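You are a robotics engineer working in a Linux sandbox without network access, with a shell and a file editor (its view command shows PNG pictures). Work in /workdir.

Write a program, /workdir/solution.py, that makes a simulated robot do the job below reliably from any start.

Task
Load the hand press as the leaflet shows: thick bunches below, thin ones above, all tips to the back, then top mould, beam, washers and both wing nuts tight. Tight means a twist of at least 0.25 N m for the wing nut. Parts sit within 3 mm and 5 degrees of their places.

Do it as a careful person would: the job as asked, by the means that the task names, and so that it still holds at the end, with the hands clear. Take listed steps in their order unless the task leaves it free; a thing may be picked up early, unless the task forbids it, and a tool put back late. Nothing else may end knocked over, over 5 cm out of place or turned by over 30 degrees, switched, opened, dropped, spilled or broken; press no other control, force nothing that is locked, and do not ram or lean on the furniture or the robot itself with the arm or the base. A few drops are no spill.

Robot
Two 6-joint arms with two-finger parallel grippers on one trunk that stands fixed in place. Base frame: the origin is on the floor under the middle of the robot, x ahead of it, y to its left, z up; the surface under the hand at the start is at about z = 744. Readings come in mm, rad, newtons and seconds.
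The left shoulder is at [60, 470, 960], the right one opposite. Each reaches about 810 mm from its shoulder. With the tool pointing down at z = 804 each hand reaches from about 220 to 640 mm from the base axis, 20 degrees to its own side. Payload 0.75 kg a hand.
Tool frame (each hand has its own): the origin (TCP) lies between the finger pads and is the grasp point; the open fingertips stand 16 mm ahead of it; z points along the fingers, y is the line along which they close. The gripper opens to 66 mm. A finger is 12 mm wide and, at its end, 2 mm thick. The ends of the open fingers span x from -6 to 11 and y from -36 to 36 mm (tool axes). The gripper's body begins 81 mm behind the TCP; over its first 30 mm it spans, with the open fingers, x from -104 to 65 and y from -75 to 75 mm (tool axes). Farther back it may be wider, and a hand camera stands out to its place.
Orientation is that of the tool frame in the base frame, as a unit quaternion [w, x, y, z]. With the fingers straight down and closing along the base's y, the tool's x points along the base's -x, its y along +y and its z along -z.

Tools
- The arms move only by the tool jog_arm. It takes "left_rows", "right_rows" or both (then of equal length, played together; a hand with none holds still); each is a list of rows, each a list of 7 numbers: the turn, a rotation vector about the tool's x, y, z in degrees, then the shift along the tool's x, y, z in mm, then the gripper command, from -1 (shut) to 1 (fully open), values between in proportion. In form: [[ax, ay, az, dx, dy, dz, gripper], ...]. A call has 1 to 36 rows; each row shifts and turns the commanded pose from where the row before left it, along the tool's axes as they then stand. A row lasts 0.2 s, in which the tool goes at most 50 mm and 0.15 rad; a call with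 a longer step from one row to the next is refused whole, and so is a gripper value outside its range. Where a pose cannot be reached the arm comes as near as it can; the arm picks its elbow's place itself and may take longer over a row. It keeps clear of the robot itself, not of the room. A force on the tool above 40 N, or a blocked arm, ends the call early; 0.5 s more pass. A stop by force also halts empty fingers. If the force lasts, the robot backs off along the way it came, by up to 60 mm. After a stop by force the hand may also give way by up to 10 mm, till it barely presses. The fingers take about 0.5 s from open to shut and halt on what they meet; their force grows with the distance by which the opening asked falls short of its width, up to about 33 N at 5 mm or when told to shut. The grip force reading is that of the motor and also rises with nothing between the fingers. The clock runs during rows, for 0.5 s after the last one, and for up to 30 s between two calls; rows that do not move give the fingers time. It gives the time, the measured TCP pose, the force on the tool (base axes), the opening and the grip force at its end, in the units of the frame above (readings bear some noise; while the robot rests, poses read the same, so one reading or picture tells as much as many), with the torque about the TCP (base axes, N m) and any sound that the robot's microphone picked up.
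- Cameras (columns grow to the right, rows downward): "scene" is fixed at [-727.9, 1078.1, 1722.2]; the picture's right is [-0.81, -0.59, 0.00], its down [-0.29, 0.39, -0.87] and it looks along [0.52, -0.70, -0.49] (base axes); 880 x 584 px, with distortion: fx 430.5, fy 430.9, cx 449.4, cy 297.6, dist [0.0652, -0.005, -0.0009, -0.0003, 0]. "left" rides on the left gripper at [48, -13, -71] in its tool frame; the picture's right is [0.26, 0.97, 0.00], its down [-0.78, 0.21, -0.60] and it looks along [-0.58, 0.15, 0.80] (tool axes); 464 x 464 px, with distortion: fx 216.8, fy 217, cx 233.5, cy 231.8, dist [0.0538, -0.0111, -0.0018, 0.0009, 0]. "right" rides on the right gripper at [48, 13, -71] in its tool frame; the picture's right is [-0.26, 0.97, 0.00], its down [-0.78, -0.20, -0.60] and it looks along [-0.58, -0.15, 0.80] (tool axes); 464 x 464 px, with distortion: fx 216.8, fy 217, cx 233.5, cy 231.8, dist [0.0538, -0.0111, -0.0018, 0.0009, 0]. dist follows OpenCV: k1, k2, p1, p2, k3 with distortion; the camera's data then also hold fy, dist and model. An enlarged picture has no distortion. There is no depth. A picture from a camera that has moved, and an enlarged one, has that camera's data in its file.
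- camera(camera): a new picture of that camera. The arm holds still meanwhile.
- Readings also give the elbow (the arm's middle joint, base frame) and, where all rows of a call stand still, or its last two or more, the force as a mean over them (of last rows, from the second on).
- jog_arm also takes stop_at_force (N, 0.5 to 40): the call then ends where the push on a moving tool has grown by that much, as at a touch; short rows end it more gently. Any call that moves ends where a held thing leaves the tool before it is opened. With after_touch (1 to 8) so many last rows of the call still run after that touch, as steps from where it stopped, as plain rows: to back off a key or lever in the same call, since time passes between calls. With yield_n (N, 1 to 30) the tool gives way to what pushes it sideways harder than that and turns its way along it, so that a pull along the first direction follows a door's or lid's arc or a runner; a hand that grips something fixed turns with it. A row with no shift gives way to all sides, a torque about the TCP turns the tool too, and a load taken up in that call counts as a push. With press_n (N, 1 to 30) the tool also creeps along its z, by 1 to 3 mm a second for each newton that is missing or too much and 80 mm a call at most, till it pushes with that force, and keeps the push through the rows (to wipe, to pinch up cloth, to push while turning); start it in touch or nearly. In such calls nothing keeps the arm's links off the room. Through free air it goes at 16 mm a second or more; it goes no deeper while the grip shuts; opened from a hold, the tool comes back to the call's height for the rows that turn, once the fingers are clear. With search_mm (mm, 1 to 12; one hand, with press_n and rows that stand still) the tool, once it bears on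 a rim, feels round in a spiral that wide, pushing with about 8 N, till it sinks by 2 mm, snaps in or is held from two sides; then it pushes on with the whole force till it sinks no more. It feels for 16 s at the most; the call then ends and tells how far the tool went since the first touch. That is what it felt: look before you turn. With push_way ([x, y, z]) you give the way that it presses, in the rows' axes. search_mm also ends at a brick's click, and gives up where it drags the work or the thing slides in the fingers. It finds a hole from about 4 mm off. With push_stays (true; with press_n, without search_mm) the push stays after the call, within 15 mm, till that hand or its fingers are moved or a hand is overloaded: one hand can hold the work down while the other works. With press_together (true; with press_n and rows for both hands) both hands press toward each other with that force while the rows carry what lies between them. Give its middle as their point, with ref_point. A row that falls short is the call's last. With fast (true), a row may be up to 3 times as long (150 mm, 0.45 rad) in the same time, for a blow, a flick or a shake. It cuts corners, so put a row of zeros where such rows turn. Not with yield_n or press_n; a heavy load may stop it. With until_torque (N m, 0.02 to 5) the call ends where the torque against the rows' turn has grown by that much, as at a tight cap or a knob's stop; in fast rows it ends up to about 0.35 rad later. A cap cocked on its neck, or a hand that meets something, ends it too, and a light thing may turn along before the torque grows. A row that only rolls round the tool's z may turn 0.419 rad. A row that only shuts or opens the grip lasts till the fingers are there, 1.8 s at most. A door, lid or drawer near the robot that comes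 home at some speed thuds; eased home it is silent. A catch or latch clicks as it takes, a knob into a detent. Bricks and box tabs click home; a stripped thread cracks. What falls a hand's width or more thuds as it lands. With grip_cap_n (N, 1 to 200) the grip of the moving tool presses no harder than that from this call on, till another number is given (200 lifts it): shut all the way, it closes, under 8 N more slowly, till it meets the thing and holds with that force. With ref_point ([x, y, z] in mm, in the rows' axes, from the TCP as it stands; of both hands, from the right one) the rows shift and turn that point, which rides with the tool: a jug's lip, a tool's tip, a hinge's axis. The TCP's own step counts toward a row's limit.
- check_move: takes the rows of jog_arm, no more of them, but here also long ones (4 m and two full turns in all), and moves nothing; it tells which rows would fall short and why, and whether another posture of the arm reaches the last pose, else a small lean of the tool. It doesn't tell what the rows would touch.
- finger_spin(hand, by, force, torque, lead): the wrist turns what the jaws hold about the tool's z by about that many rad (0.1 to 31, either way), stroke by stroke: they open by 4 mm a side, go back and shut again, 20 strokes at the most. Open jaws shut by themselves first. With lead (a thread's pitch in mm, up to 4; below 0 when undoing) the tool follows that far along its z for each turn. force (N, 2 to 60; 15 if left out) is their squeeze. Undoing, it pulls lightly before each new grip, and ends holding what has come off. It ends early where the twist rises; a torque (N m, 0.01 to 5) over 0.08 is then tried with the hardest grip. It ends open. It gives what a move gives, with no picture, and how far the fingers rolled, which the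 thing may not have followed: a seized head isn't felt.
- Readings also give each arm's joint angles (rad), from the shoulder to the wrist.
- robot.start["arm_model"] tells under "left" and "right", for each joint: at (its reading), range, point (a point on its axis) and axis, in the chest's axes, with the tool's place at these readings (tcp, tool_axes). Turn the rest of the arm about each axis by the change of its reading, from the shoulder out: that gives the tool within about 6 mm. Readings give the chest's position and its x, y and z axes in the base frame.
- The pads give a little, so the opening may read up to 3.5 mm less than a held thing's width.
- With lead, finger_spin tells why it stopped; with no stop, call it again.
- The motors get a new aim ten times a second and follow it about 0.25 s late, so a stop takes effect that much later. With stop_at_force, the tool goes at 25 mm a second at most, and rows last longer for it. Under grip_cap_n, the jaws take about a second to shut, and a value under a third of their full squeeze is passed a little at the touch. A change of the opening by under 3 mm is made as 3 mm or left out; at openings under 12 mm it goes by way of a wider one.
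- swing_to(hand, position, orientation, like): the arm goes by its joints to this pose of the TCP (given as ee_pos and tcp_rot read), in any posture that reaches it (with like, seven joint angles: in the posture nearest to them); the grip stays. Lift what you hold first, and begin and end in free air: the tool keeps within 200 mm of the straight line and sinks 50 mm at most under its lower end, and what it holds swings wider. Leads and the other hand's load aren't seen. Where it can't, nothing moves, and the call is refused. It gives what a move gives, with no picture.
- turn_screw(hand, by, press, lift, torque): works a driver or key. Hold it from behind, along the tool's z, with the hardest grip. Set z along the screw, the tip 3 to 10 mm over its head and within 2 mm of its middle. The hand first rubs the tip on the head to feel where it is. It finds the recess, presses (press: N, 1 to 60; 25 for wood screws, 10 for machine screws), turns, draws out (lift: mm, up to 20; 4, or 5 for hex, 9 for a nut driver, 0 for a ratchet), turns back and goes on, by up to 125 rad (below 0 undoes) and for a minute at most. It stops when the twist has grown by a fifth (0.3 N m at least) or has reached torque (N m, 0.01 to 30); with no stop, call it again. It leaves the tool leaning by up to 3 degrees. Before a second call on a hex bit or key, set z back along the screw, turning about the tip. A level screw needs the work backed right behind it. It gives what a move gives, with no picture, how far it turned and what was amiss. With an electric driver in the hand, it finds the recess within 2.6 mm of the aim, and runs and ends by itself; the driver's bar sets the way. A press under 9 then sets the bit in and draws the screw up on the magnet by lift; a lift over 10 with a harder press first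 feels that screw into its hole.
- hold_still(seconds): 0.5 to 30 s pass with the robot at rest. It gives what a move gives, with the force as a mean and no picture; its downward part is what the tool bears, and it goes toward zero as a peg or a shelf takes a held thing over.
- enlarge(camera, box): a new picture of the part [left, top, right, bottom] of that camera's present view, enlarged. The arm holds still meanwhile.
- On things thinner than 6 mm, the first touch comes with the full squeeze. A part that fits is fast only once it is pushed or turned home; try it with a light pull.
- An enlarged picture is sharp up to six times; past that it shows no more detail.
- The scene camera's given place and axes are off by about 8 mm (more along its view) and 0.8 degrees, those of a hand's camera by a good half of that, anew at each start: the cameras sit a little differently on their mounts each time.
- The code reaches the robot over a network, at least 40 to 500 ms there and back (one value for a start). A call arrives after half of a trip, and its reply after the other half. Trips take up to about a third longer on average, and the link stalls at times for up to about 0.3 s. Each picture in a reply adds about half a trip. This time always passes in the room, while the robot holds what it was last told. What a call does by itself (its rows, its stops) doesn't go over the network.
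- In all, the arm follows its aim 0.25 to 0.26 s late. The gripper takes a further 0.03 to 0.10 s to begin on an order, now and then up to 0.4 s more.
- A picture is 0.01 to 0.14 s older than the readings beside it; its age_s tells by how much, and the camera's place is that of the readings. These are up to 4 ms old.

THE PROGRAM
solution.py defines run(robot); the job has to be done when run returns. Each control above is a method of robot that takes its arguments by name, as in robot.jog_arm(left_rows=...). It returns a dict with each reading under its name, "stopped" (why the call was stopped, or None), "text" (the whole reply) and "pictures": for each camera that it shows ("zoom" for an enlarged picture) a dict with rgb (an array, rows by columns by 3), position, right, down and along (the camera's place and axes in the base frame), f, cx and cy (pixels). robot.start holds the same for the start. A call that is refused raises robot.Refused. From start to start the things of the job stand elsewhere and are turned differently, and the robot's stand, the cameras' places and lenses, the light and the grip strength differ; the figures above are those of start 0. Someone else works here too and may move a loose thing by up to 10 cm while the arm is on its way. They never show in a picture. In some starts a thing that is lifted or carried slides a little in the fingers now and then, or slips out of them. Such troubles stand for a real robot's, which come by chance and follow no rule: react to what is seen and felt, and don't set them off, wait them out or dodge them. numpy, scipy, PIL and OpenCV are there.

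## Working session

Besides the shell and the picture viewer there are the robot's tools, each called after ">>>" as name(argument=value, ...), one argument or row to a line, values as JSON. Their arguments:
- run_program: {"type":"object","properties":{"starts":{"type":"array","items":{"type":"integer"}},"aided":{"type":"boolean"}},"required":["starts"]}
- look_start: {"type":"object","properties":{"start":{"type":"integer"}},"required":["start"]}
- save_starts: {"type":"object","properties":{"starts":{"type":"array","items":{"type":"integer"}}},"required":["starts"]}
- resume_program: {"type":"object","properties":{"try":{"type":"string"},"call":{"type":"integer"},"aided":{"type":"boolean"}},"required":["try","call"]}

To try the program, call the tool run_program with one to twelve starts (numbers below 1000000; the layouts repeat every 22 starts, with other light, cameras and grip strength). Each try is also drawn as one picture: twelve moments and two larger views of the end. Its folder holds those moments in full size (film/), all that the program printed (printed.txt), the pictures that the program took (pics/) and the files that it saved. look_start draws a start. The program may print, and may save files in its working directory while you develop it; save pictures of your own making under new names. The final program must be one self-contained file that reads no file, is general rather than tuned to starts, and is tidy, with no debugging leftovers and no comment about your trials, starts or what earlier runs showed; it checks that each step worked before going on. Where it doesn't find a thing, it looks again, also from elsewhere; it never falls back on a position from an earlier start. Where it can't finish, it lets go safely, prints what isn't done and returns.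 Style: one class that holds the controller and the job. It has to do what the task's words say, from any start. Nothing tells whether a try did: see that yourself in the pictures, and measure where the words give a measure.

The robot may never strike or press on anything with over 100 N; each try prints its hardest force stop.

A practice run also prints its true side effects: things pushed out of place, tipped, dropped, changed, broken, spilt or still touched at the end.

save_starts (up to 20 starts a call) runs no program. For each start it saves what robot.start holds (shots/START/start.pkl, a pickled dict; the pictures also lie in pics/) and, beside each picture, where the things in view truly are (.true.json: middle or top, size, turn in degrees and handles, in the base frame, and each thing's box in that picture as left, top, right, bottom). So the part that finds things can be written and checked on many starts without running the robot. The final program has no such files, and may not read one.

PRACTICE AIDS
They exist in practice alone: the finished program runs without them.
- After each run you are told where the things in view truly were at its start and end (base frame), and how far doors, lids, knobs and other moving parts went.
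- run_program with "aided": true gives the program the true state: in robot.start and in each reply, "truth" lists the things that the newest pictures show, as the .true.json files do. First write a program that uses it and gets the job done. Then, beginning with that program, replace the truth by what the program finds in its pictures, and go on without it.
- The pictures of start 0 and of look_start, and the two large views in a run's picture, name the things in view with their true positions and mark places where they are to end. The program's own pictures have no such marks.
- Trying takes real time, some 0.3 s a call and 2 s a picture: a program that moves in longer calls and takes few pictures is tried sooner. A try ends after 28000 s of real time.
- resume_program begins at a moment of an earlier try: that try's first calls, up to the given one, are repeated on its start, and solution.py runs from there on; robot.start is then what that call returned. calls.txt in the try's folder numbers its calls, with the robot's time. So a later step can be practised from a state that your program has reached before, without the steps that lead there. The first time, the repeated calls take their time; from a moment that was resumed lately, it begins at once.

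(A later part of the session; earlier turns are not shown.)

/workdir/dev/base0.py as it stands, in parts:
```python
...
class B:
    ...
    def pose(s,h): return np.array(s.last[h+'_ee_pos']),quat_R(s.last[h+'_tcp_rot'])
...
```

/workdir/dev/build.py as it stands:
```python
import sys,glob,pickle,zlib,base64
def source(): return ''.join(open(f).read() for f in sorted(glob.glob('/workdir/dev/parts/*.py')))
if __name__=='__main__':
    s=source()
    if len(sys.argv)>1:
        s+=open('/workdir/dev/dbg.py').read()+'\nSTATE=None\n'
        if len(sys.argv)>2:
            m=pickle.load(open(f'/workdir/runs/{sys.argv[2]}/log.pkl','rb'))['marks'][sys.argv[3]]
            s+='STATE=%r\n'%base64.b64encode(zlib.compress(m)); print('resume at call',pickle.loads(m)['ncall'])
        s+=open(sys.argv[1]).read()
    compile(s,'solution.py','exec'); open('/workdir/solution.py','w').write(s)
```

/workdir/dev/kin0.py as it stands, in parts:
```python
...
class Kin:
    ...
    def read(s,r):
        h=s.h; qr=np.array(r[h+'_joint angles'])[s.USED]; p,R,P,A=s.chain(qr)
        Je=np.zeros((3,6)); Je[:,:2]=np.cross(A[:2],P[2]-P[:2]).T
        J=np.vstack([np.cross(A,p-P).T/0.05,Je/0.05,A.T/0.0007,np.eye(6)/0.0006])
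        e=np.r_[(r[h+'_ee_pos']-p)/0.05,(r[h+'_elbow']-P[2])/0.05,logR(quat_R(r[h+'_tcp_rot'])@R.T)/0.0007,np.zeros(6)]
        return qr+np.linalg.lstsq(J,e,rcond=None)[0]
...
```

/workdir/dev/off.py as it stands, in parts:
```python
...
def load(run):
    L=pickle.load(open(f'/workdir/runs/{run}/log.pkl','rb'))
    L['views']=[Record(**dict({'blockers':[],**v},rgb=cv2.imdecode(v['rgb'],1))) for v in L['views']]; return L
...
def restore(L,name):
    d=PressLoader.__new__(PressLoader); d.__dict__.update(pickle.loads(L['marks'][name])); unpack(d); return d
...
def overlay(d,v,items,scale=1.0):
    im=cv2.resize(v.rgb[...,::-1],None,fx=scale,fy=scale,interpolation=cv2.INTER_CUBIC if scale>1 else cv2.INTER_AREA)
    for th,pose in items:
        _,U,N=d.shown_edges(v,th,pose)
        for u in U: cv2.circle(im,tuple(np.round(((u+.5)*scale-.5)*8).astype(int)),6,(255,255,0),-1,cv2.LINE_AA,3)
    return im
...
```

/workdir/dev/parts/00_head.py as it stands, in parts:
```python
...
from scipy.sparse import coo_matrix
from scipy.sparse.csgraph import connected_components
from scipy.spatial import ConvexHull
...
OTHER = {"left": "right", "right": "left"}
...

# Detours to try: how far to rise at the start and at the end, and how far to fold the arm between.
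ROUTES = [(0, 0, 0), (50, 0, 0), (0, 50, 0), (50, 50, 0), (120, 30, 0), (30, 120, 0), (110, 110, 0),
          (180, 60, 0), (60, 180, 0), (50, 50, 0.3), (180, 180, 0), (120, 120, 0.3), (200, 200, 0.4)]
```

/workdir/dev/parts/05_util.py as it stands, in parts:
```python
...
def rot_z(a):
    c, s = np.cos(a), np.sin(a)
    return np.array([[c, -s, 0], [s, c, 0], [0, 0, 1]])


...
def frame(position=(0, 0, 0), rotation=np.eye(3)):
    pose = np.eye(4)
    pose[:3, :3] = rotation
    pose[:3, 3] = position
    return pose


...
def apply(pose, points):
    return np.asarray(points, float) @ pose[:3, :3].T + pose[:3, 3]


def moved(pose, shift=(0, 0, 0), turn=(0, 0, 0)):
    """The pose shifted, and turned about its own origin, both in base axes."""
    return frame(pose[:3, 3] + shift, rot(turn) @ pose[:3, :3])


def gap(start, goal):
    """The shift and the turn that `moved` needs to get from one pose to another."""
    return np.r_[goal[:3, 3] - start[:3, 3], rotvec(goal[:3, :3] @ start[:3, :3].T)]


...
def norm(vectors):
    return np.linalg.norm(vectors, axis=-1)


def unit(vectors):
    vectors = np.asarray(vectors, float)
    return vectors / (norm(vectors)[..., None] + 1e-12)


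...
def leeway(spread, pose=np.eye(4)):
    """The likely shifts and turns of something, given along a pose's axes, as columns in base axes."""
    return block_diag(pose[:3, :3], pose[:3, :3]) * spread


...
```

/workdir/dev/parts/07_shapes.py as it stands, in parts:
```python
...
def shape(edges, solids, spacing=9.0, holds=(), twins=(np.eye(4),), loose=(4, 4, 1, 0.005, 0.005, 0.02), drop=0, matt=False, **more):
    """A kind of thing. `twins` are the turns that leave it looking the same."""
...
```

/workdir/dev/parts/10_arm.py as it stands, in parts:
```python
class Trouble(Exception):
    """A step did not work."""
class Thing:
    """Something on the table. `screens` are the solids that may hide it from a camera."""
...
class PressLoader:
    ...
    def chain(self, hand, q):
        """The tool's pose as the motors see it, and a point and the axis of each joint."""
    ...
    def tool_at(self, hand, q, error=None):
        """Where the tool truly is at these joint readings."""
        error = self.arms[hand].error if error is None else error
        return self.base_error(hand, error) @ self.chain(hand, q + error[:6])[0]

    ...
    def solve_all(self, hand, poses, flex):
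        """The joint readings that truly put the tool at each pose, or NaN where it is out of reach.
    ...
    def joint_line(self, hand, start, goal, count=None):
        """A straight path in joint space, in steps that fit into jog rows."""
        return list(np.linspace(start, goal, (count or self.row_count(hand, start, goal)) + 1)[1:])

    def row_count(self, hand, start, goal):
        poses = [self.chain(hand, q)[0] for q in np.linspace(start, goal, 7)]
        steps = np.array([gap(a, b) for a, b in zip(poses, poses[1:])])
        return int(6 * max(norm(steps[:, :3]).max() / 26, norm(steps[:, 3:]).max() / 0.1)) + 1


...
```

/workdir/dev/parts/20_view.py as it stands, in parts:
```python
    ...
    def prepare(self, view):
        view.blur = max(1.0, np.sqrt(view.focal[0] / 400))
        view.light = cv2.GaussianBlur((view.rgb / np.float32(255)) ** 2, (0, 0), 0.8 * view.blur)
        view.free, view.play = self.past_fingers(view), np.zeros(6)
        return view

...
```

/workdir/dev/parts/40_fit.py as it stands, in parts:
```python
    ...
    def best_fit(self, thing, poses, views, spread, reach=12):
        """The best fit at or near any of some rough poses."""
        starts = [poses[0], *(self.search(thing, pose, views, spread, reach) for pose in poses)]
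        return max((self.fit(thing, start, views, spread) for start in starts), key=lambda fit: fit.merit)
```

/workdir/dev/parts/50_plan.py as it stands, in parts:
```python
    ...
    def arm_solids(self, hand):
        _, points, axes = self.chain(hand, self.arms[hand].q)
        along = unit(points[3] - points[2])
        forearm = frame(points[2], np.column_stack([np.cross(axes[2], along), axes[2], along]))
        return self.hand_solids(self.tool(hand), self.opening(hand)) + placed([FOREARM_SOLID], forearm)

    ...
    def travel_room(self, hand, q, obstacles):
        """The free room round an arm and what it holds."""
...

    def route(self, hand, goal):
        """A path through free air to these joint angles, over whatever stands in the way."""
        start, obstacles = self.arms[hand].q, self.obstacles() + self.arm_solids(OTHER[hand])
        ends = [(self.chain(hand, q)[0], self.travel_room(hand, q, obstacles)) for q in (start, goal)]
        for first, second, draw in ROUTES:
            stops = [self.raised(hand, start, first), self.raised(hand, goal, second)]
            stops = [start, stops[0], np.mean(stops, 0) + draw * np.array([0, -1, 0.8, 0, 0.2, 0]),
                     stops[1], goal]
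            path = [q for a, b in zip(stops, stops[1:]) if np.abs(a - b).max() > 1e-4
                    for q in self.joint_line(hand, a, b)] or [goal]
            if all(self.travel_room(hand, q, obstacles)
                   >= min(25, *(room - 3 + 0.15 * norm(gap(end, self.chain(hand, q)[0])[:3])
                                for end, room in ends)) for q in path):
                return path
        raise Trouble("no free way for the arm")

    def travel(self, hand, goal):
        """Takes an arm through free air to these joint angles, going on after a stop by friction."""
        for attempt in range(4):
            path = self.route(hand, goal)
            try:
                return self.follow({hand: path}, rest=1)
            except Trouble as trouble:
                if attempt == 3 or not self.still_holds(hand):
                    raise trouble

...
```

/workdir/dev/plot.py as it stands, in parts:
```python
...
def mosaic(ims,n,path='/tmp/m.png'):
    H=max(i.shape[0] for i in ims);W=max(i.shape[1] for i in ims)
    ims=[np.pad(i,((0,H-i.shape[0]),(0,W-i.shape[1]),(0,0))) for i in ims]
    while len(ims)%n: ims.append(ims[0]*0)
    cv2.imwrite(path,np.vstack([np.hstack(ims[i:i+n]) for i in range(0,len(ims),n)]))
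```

View /tmp/m.png

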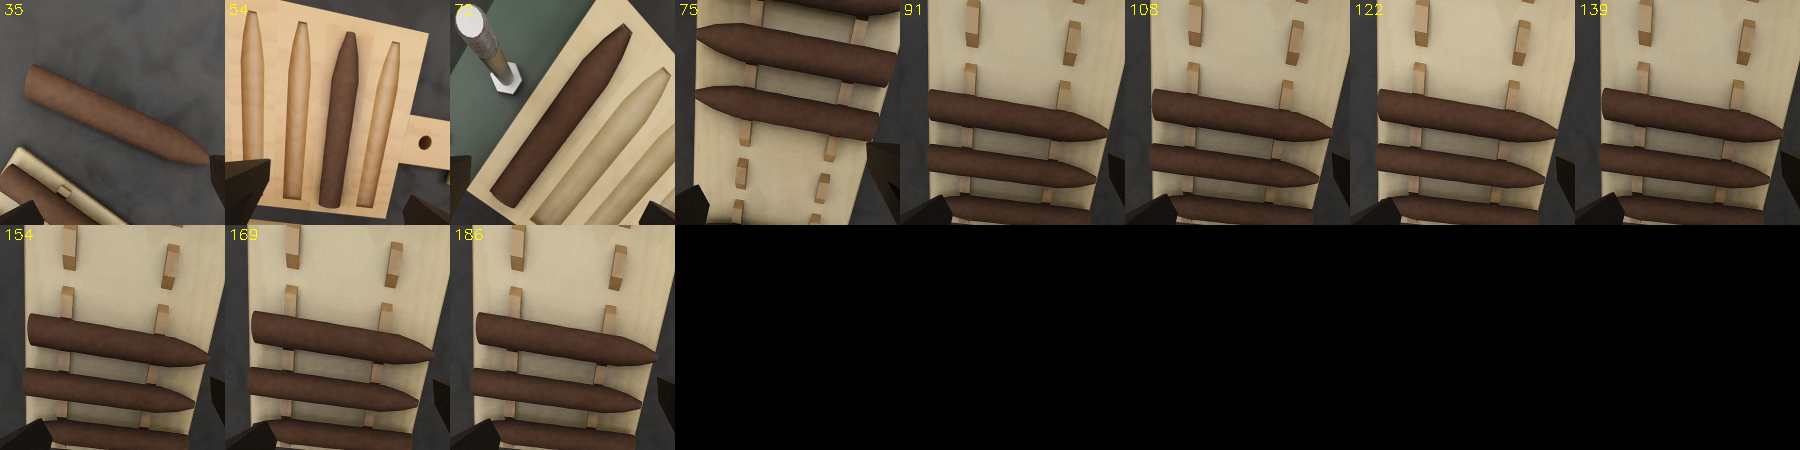

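```bash
cd /workdir/dev && python3 - <<'E'
p='parts/50_plan.py'; s=open(p).read()
a=s.index("    def route("); b=s.index("    def travel(")
s=s[:a]+'''    def exits(self, hand, q):
        """Postures by way of which an arm may leave this one: raised, backed off or drawn in."""
        tool = self.tool_at(hand, q)
        ways = unit(np.array([self.arms[hand].shoulder - tool[:3, 3], -tool[:3, 2], -X]) * [1, 1, 0])
        shifts = [up * Z + back for up in (15, 55, 110, 180) for back in (0 * Z, *(55 * ways), *(130 * ways))]
        exits = self.solve_all(hand, np.array([moved(tool, shift) for shift in shifts]), q[4])
        return exits[np.abs(exits - q).max(1) < 1.6]

    def route(self, hand, goal):
        """A short path through free air to these joint angles, slower where it is tight."""
        start, obstacles = self.arms[hand].q, self.obstacles() + self.arm_solids(OTHER[hand])
        ends = [(self.chain(hand, q)[0], self.travel_room(hand, q, obstacles)) for q in (start, goal)]
        folded = [np.r_[q[0], -0.3, bend, q[3:]] for q in np.linspace(start, goal, 3) for bend in (1.2, 1.8)]
        stops = np.vstack([start, goal, self.exits(hand, start), self.exits(hand, goal), folded])

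        def spare(q, care):
            tool = self.chain(hand, q)[0]
            return self.travel_room(hand, q, obstacles) - min(25 * care, *(
                min(room - 2, 0.7 * room) + 0.15 * care * norm(gap(end, tool) * np.repeat([1, 50], 3)) for end, room in ends))

        for care in (1, 0.3):
            lengths = 0.1 + norm((stops - stops[:, None]) * (1, 1, 0.7, 0.4, 0.4, 0.3))
            lengths[:, [spare(q, care) < 0 for q in stops]] = np.inf
            while (before := dijkstra(lengths, indices=0, return_predecessors=True)[1])[1] >= 0:
                path, k = [], 1
                while k and all(spare(q, care) >= 0 for q in np.linspace(
                        stops[before[k]], stops[k], 2 * self.row_count(hand, stops[before[k]], stops[k]) + 1)):
                    path, k = self.joint_line(hand, stops[before[k]], stops[k]) + path, before[k]
                if not k:
                    return [q for a, b in zip([start, *path], path) for q in np.linspace(
                        a, b, 3 if self.travel_room(hand, (a + b) / 2, obstacles) < 20 else 2)[1:]]
                lengths[before[k], k] = np.inf
        raise Trouble("no free way for the arm")

'''+s[b:]
open(p,'w').write(s)
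p='parts/00_head.py'; s=open(p).read(); s=s.replace("import connected_components","import connected_components, dijkstra"); s=s[:s.index("\n# Detours")]; open(p,'w').write(s)
E
cat > c18.py <<'E'
from off import *
L=load('019_start4'); d=restore(L,'surveyed'); W={v.n:v for v in L['views']}; ims=[]
print(list(W)[20:32])
for n in (35,37,44,54,56,63,72,85):
    v=d.prepare(W[n]); T=[e['r']['truth'] for e in L['log'] if e['n']==n][0]
    t=min((t for t in T if t['name']=='thick bunch'),key=lambda t:norm(t['centre']-apply(v.pose,60*Z)))
    th=Thing('thick bunch',frame(t['centre'],rot_z(np.radians(t['yaw']-90)))); f=d.best_fit(th,[th.pose],[v],leeway((5,5,.2,.001,.001,.03)) if n not in (44,63,85) else leeway((5,5,3,.05,.05,.03)))
    print(n,t['centre'],t['tilt'],f.pose[:3,3]); ims.append(overlay(d,v,[(th,f.pose)],470/v.rgb.shape[0]))
print(d.table,v.rgb.shape,W[35].rgb.shape)
mosaic(ims,4)
E
python3 c18.py
```

```text
[32, 35, 37, 44, 54, 56, 63, 72, 75, 78, 85, 91]
35 [577.0, -343.0, 754.0] 0 [ 572.1  -343.61  754.37]
37 [604.0, -417.0, 746.0] 0 [ 599.48 -417.68  746.25]
44 [350.0, 7.0, 805.0] 3 [349.47   7.32 805.63]
54 [350.0, 4.0, 767.0] 0 [345.56   3.69 767.1 ]
56 [350.0, 4.0, 767.0] 0 [345.81   3.62 767.16]
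63 [535.0, 169.0, 808.0] 8 [532.7  167.76 811.99]
72 [534.0, 167.0, 771.0] 7 [529.88 166.15 771.25]
85 [572.0, -270.0, 795.0] 2 [ 567.32 -270.    795.75]
736.6095479268066 (464, 464, 3) (464, 464, 3)
```

View /tmp/m.png

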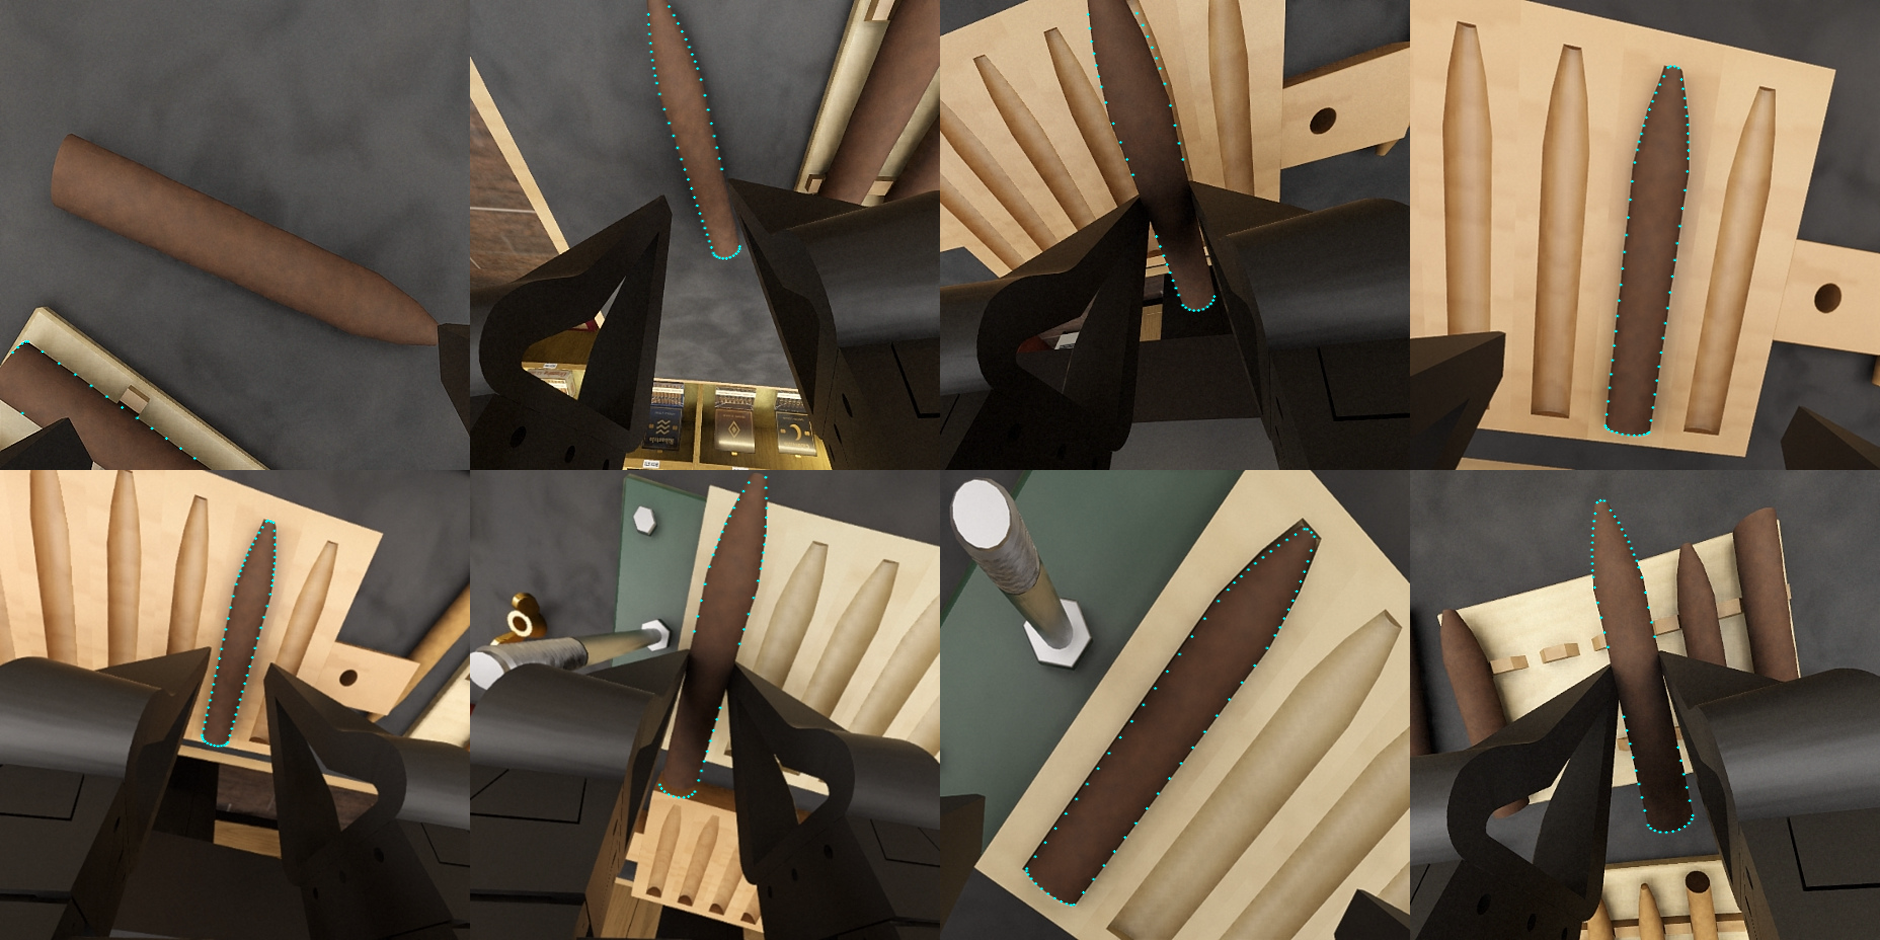

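```bash
cd /workdir/dev; wc -l parts/*
```

```text
   69 parts/00_head.py
  127 parts/05_util.py
  204 parts/07_shapes.py
  222 parts/10_arm.py
   91 parts/20_view.py
  120 parts/30_calib.py
  120 parts/40_fit.py
  135 parts/45_find.py
  132 parts/50_plan.py
   54 parts/60_survey.py
   90 parts/70_grasp.py
  109 parts/75_handle.py
   24 parts/90_job.py
 1497 total
```

```bash
cd /workdir/dev; cat parts/00_head.py parts/05_util.py parts/07_shapes.py
```

```text
"""Loads a cigar hand press with two camera-guided arms.

Lengths are in mm and angles in rad. A pose is a 4 x 4 matrix in the base frame.
"""
from itertools import islice, product
from types import SimpleNamespace as Record

import cv2
import numpy as np
from scipy.linalg import block_diag
from scipy.sparse import coo_matrix
from scipy.sparse.csgraph import connected_components, dijkstra
from scipy.spatial import ConvexHull
from scipy.spatial.transform import Rotation

HANDS = ("left", "right")
SIDE = {"left": 1, "right": -1}
OTHER = {"left": "right", "right": "left"}
X, Y, Z = np.eye(3)
DOWN = np.diag([-1.0, 1.0, -1.0])

# The arm: link lengths, and each joint's stiffness, sag per mm of lever, and friction band.
JOINTS = [0, 1, 3, 4, 5, 6]
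UPPER_ARM = np.array([59.55, 0.0, 300.0])
FOREARM = 300.0
WRIST = 199.744
STIFFNESS = 1e3 * np.array([43, 265, 227, 78, 37, 10.4])
SAG = 1e-5 * np.array([0, 4.3, 3.1, 9, 2.7, 0])
SLACK = 1e-3 * np.array([1.8, 2.0, 6.8, 1.7, 2.7, 1.7])
SPARE = np.array([0.05, 0.02, 0.05, 0.05, 0.04, 0.05])
OPEN = 66.0
PICTURE = 464

# What is calibrated for each arm, with its likely size: joint offsets (6), the camera's shift
# and turn on its mount (6), and the shift and tilt of the arm's base (5).
ARM_SPREAD = np.array([0.02, 0.01, 0.01, 0.06, 0.03, 0.05] + [4.0] * 3 + [0.008] * 3
                      + [4.0] * 3 + [0.005] * 2)
VIEW_SPREAD = np.array([0.3] * 3 + [0.001] * 3)

SLIDE = (3, 0.7, 2, 0.02, 0.1, 0.02)
ROUGH = (6, 6, 8, 0.005, 0.005, 0.03)

# The press and its parts, in their own axes: x from rod to rod, y to the back, z up from the foot.
LAYERS = ("middle mould", "press", "top mould", "beam")
FLAT = (*LAYERS, "leaflet", "board", "rack")
BUNCHES = ("thick bunch", "thin bunch")
SMALL = {"thin bunch": 6, "thick bunch": 6, "washer": 2, "wing nut": 2}
HOVER = 36.0
REGRASP = 14.0
CRAMP = 4.5
BENCH = (625, 316)
REACH = ((120, -760), (900, 800))
USUAL_TABLE = 740.0
ROD_X = (-131.0, 131.0)
ROD_TOP = 130.0
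RIB_X = (-85.0, 0.0, 85.0)
GROOVE_X = 35.0 * (np.arange(6) - 2.5)

# The leaflet's steps: what goes in, at which places along the press, and at what height.
STEPS = [("thick bunch", GROOVE_X, 36), ("middle mould", [0], 36), ("thin bunch", GROOVE_X, 62),
         ("top mould", [0], 62), ("beam", [0], 96), ("washer", ROD_X, 116), ("wing nut", ROD_X, 128)]

# Where the left hand looks round from; the right hand mirrors it. Place, heading, lean and roll.
SURVEY = [(430, 170, 1000, -25, 40, 165), (400, 200, 985, -30, 15, 95), (330, 330, 1000, -20, 0, 20),
          (380, 470, 985, 0, 15, -70), (480, 520, 1000, 0, 36, -165), (620, 450, 975, -10, 55, -150),
          (470, 330, 975, -70, 65, -160), (330, 380, 990, 40, 50, -120), (330, 400, 1000, -20, 30, 135),
          (540, 330, 1000, -10, 50, 160)]

PARKED = np.array([-0.1, -0.3, 2.0, 0, 1.3, 0])

def rot_x(a):
    c, s = np.cos(a), np.sin(a)
    return np.array([[1, 0, 0], [0, c, -s], [0, s, c]])


def rot_y(a):
    c, s = np.cos(a), np.sin(a)
    return np.array([[c, 0, s], [0, 1, 0], [-s, 0, c]])


def rot_z(a):
    c, s = np.cos(a), np.sin(a)
    return np.array([[c, -s, 0], [s, c, 0], [0, 0, 1]])


def rot(vector):
    """The rotation matrix of a rotation vector."""
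    return cv2.Rodrigues(np.array(vector, float))[0]


def rotvec(matrix):
    return Rotation.from_matrix(matrix[:3, :3]).as_rotvec()


def frame(position=(0, 0, 0), rotation=np.eye(3)):
    pose = np.eye(4)
    pose[:3, :3] = rotation
    pose[:3, 3] = position
    return pose


def inverse(pose):
    return frame(-pose[:3, 3] @ pose[:3, :3], pose[:3, :3].T)


def apply(pose, points):
    return np.asarray(points, float) @ pose[:3, :3].T + pose[:3, 3]


def moved(pose, shift=(0, 0, 0), turn=(0, 0, 0)):
    """The pose shifted, and turned about its own origin, both in base axes."""
    return frame(pose[:3, 3] + shift, rot(turn) @ pose[:3, :3])


def gap(start, goal):
    """The shift and the turn that `moved` needs to get from one pose to another."""
    return np.r_[goal[:3, 3] - start[:3, 3], rotvec(goal[:3, :3] @ start[:3, :3].T)]


def blend(start, goal, share):
    step = gap(start, goal) * share
    return moved(start, step[:3], step[3:])


def norm(vectors):
    return np.linalg.norm(vectors, axis=-1)


def unit(vectors):
    vectors = np.asarray(vectors, float)
    return vectors / (norm(vectors)[..., None] + 1e-12)


def skew(vectors):
    """The cross-product matrix of each vector."""
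    return np.cross(np.eye(3), np.asarray(vectors)[..., None, :])


def lever(arm):
    """Carries a small shift and turn about one point over to a point that lies `arm` from it."""
    return np.block([[np.eye(3), -skew(arm)], [np.zeros((3, 3)), np.eye(3)]])


def leeway(spread, pose=np.eye(4)):
    """The likely shifts and turns of something, given along a pose's axes, as columns in base axes."""
    return block_diag(pose[:3, :3], pose[:3, :3]) * spread


def wrap(angle, period=2 * np.pi):
    return (angle + period / 2) % period - period / 2


def heading(vector):
    return np.arctan2(vector[1], vector[0])


def level(pose, height):
    """The pose set flat at a height."""
    return frame([*pose[:2, 3], height], rot_z(heading(pose[:3, 0])))


def totals(index, values, count=None):
    """The sum of the values that share each index."""
    sums = np.zeros((count or index.max() + 1, *values.shape[1:]))
    np.add.at(sums, index, values)
    return sums


def grid(low, high, step, height):
    """Places on a level, with x along the columns and y along the rows."""
    xs, ys = (np.arange(low[k], high[k], step, dtype=float) for k in (0, 1))
    return np.stack(np.broadcast_arrays(xs, ys[:, None], height), -1)


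def sample(image, pixels, mode=cv2.INTER_LINEAR):
    return cv2.remap(image, np.asarray(pixels, np.float32), None, mode)


def tone(colours):
    return np.log(np.add(colours, 8, dtype=np.float32))


def alike(tones, shape):
    """How near, from 0 to 1, tones are to a shape's colour. Hue counts more than warmth or brightness."""
    odds = (tones - tone(shape.colour)) @ np.array([[-16, 32, -16], [6, 0, -6], [0, 4, 0]]).T
    return np.exp(-np.sum(odds ** 2, -1) / (10 if shape.matt else 25))


def pointing(bearing, lean, roll):
    """The tool pointing down, leaned out towards a bearing, and rolled about itself."""
    return rot_z(bearing) @ rot_y(-lean) @ DOWN @ rot_z(roll)



LOOKS = np.array([frame(rotation=pointing(*np.radians([bearing, lean, roll]))) for lean in range(0, 61, 15)
                  for bearing in range(0, 360 if lean else 1, 30) for roll in range(0, 360, 30)])

# A thing's edges are samples, each a row of: point, tangent, the wall that hangs from the edge,
# and a radius (for the outline of a round body, whose point lies on its axis).

def polygon(corners, height, wall, spacing=10.0):
    """The edges of a level face. Counter-clockwise for a solid, clockwise for a hollow."""
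    corners, rows = np.array(corners, float), []
    for a, b in zip(corners, np.roll(corners, -1, 0)):
        count = max(1, int(norm(b - a) / spacing))
        rows += [[*(a + (b - a) * (k + 1) / (count + 1)), height, *unit(b - a), 0, 0, 0, -wall, 0]
                 for k in range(count)]
    return np.array(rows)


def rectangle(x, half_x, half_y, height, wall):
    return polygon([[x - half_x, -half_y], [x + half_x, -half_y], [x + half_x, half_y],
                    [x - half_x, half_y]], height, wall)


def circle(x, radius, height, wall, count=12):
    """The rim of a level disc or, with a negative radius, of a hole."""
    return np.array([[x + abs(radius) * np.cos(a), radius * np.sin(a), height, -np.sin(a),
                      np.sign(radius) * np.cos(a), 0, 0, 0, -wall, 0]
                     for a in np.arange(count) * 2 * np.pi / count])


def flanks(x, heights, radii):
    """Both outlines of an upright round body."""
    radii = np.broadcast_to(radii, len(heights))
    return np.array([[x, 0, z, 0, 0, side, 0, 0, 0, r] for z, r in zip(heights, radii)
                     for side in (1, -1)])


def eared_board(ear, height):
    half = np.array([[-111, -75], [111, -75], [111, -20], [ear, -20], [ear, 20], [111, 20]])
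    return polygon([*half, *-half], height, height)


def holes(height):
    return np.vstack([circle(x, -5.5, height, height) for x in ROD_X])


def grooves(half, height):
    return np.vstack([polygon([[x - half, -66], [x - half, 43], [x - 0.86 * half, 52], [x - 3, 66],
                               [x + 3, 66], [x + 0.86 * half, 52], [x + half, 43], [x + half, -66]],
                              height, 12) for x in GROOVE_X])


def wings():
    """The outlines of both faces of a wing nut's wings."""
    upright = rot_x(np.pi / 2)
    right, left = np.array(WING), np.array(WING[::-1]) * [-1, 1]
    face = np.vstack([polygon(corners, 1.9, 3.8, 2.5) for corners in (right, left)])
    face = face[np.abs(face[:, 0]) > 11]
    return np.vstack([face @ block_diag(*[turn.T] * 3, 1) for turn in (upright, rot_z(np.pi) @ upright)])


def solid(corners, planes=None):
    """A convex solid: its corners, the planes of its faces, and the box round it."""
    corners = np.array(corners, float)
    if planes is None:
        planes = np.unique(ConvexHull(corners).equations.round(5), axis=0)
    return Record(corners=corners, planes=planes, bounds=np.concatenate([corners.min(0), -corners.max(0)]))


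def placed(solids, pose):
    back = inverse(pose)
    return [solid(apply(pose, s.corners), s.planes @ back) for s in solids]


def distance(body, points):
    """How far points lie outside a solid; a little less than that near its edges."""
    return (body.planes[:, :3] @ np.atleast_2d(points).T + body.planes[:, 3:]).max(0)


def block(low, high):
    return solid(list(product(*zip(low, high))))


def box(x, half_x, half_y, top):
    return block((x - half_x, -half_y, 0), (x + half_x, half_y, top))


def lathe(x, profile, count=12):
    """An upright round solid, from its heights and radii."""
    return solid([[x + r * np.cos(a), r * np.sin(a), z] for z, r in profile
                  for a in np.arange(count) * 2 * np.pi / count])


def skin(solids, spacing):
    """Points that cover the faces of some solids."""
    points = []
    for body in solids:
        points.append(body.corners)
        for triangle in body.corners[ConvexHull(body.corners).simplices]:
            count = int(2 * norm(np.ptp(triangle, axis=0)) / spacing) + 1
            shares = [(i, j, count - i - j) for i in range(count + 1) for j in range(count + 1 - i)]
            points.append(np.array(shares) @ triangle / count)
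    points = np.vstack(points)
    return points[np.unique(points // spacing, axis=0, return_index=True)[1]]


# The gripper in the tool's frame: the finger on the +y side when shut, and the body behind it.
FINGER = solid([[x, y, z] for z, xs, ys in [(16, (-1, 10), (0, 2.5)), (-55, (-22, 24), (7, 28)),
                                            (-75, (-26, 24), (9, 34))] for x in xs for y in ys])
PALM = [block((-22, -75, -112), (22, 75, -81)), block((-104, -22, -135), (-22, 22, -88)),
        block((22, -28, -112), (65, 28, -78)), block((-35, -38, -235), (35, 38, -112))]
FINGER_SKIN = np.vstack([skin([FINGER], 9), *(p for p in skin([FINGER], 3) if p[2] > 2)])
PALM_SKIN = np.vstack([skin(PALM[:3], 14), skin(PALM[3:], 30)])
PAD = np.array([(x, 0, 16 - back) for back in np.arange(0, 45, 0.5) for x in np.arange(-15, 20, 0.5)
                if -1 - 0.3 * back <= x <= 10 + 0.2 * back])
FOREARM_SOLID = block((-40, -40, -40), (40, 40, FOREARM))
PLATFORM = block((-200, -612, 745), (172, 612, 848))


def pinches(yaws, low, face, width, wide, place=(0, 0), cost=0.0, bite=-2.0):
    """Holds at every lean, as poses of the tool in a thing's frame.

    The fingers close across `place`, along y turned by each yaw, from `wide` to `width`. They
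    reach down to the height `low` and touch the thing between the two heights of `face`.
    """
    holds = []
    for lean in np.radians(np.arange(-63, 64, 7)):
        turn = rot_y(-lean) @ DOWN
        pad = PAD @ turn.T
        rise = low - pad[:, 2].min()
        touch = pad[(pad[:, 2] + rise >= face[0]) & (pad[:, 2] + rise <= face[1])]
        holds += [Record(pose=frame((*place, 0), rot_z(yaw)) @ frame((-touch[:, 0].mean(), 0, rise), turn),
                         width=width, wide=wide, bite=bite, cost=cost + lean ** 2) for yaw in np.radians(yaws)]
    return holds


def turns(axis, degrees):
    return [frame(rotation=rot(axis * angle)) for angle in np.radians(degrees)]


def shape(edges, solids, spacing=9.0, holds=(), twins=(np.eye(4),), loose=(4, 4, 1, 0.005, 0.005, 0.02), drop=0, matt=False, **more):
    """A kind of thing. `twins` are the turns that leave it looking the same."""
    holds = [hold for hold in holds
             if min(distance(body, apply(hold.pose, PALM_SKIN)).min() for body in solids) > 5]
    points = skin(solids, spacing)
    return Record(edges=np.vstack(edges), solids=solids, skin=points, middle=(points.min(0) + points.max(0)) / 2, holds=holds,
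                  size=norm(np.ptp(points, axis=0)) / 2, loose=loose, twins=np.array(twins), drop=drop, matt=matt, **more)


def bunch(radius, colour, tint):
    """A bunch about its middle, with its tip towards +y."""
    heights, laid = np.r_[-60:38:6, 40:64:2.5], rot_x(-np.pi / 2)
    profile = np.array([(-65, 1), (34, 1), (42, 0.92), (50, 0.75), (58, 0.5), (65, 0.2)]) * (1, radius)
    edges = np.vstack([flanks(0, heights, np.interp(heights, *zip(*profile))),
                       circle(0, -radius, -65, -100, 24), circle(0, 0.2 * radius, 65, 10, 8)])
    holds = [hold for y in (0, -18, 18) for hold in
             pinches((90, -90), -4.5, (-1, 1), 2 * radius, 2 * radius + 8, (0, y), abs(y) / 18)]
    return shape([edges @ block_diag(*[laid.T] * 3, 1)], placed([lathe(0, profile)], frame(rotation=laid)),
                 5, holds, turns(Y, np.arange(0, 360, 10)), radius=radius, weight=0.2, squeeze=5, drop=10, matt=True, lies_on=("rack", "board", "press", "middle mould"), colour=colour, tint=tint, spot=(radius, 63),
                 rests=[moved(turn, radius * Z) for turn in turns(Z, (0, 180))], loose=(4, 4, 3, 0.07, 0.07, 0.06))


MAT, PALE, ORANGE = (75, 73, 71), (230, 218, 180), (220, 175, 125)
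BROWN, RED, GREEN, WHITE = (130, 88, 68), (175, 60, 58), (58, 90, 72), (215, 212, 208)
WING = [(9, 2), (16, 4.2), (25, 14.5), (24.8, 20), (21.5, 24), (15.5, 23.3), (8, 12)]
SHAPES = {
    "leaflet": shape(
        [rectangle(0, 218, 155, 0, 1) @ block_diag(*[rot_x(-np.pi / 3)] * 3, 1) + np.r_[0, 17.5, 134, [0] * 7]],
        [solid([[x, y, z] for x in (-218, 218) for y, z in ((-60, 0), (95, 270), (160, 0))])], 40,
        patches=[(0, 218, 60, WHITE)]),
    "rack": shape([rectangle(0, 109, 70, 8, 8)],
                  [box(0, 109, 70, 8), *(block((-106, y - 4, 0), (106, y + 4, 15)) for y in (-34, 34))], 20,
                  patches=[(0, 109, 70, PALE)]),
    "board": shape([rectangle(0, 125, 30, 8, 8)], [box(0, 125, 30, 8)], 20, patches=[(0, 125, 30, PALE)]),
    "press": shape(
        [rectangle(0, 111, 75, 36, 24), grooves(10.75, 36),
         *(flanks(x, np.arange(40, 126, 5), 5) for x in ROD_X)],
        [box(0, 162, 85, 12), box(0, 111, 75, 36), *(lathe(x, [(0, 5), (ROD_TOP, 5)]) for x in ROD_X)],
        patches=[(0, 162, 85, GREEN), (0, 111, 75, PALE)]),
    "middle mould": shape(
        [eared_board(172, 26), holes(26), grooves(8.7, 26)], [box(0, 111, 75, 26), box(0, 172, 20, 26)],
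        holds=pinches((90, -90), 21, (22, 26), 17.2, 32), patches=[(0, 172, 20, ORANGE), (0, 111, 75, ORANGE)], weight=5.0, squeeze=200),
    "top mould": shape(
        [eared_board(150, 18), holes(18), *(rectangle(x, 12.7, 67.5, 34, 16) for x in RIB_X)],
        [box(0, 111, 75, 18), box(0, 150, 20, 18), *(box(x, 12.7, 67.5, 34) for x in RIB_X)],
        holds=pinches((90, -90), 20, (20, 34), 25.5, 42), patches=[(0, 150, 20, PALE), (0, 111, 75, PALE), *((x, 12.7, 67.5, BROWN) for x in RIB_X)],
        weight=5.0, squeeze=200),
    "beam": shape(
        [rectangle(0, 150, 19, 20, 20), holes(20)], [box(0, 150, 19, 20)],
        holds=[hold for x in (0, -15, 15, -30, 30) for hold in pinches([0], 3, (0, 20), 38, 54, (x, 0), abs(x) / 10)],
        twins=turns(Z, (0, 180)), patches=[(0, 150, 19, RED)], weight=3.0, squeeze=200),
    "washer": shape(
        [circle(0, 15, 2, 2, 32), circle(0, -5.3, 2, 2, 16)], [lathe(0, [(0, 15), (2, 15)], 16)], 4,
        holds=pinches([0], -3, (0, 2), 30, 40), twins=turns(Z, np.arange(0, 360, 10)), weight=0.1, squeeze=200,
        matt=True, lies_on=(*LAYERS, "rack", "board"), colour=(222, 216, 212), tint=(-3, -3, 7), spot=(15, 15), rests=[frame(), frame(8.5 * Z)], loose=(4, 4, 3, 0.03, 0.03, 0.001)),
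    "wing nut": shape(
        [wings(), circle(0, 8.5, 12, 12, 20), circle(0, -5, 12, 12, 16), circle(0, -10.5, 0, -12, 20),
         circle(0, 5, 0, -12, 16), flanks(0, [2, 4, 6, 8, 10], [10.2, 9.8, 9.5, 9.2, 8.8])],
        [lathe(0, [(0, 10.5), (12, 8.5)], 16),
         *(solid([[side * x, y, z] for x, z in WING for y in (-2, 2)]) for side in (1, -1))], 4,
        holds=pinches([0], 2.5, (2, 12), 20, 34) + pinches([90], 11, (14.5, 20), 50, 62),
        twins=turns(Z, (0, 180)), weight=0.3, squeeze=200, lies_on=(*LAYERS, "rack", "board"), colour=(122, 96, 52), tint=(-4, 9, -5), spot=(10, 27),
        rests=[turn @ rest for turn in turns(Z, (68, 90, 112, -79, -101)) for rest in (
            frame(), frame(rotation=rot_x(0.45)), frame(rotation=rot_y(0.35)), frame((0, 12, 10.5), rot_x(1.93)))],
        loose=(4, 4, 4, 0.2, 0.2, 0.15)),
    "thick bunch": bunch(10.0, (102, 75, 55), (5, -5, 0)),
    "thin bunch": bunch(8.0, (173, 133, 77), (0, 3.5, -3.5)),
}
```

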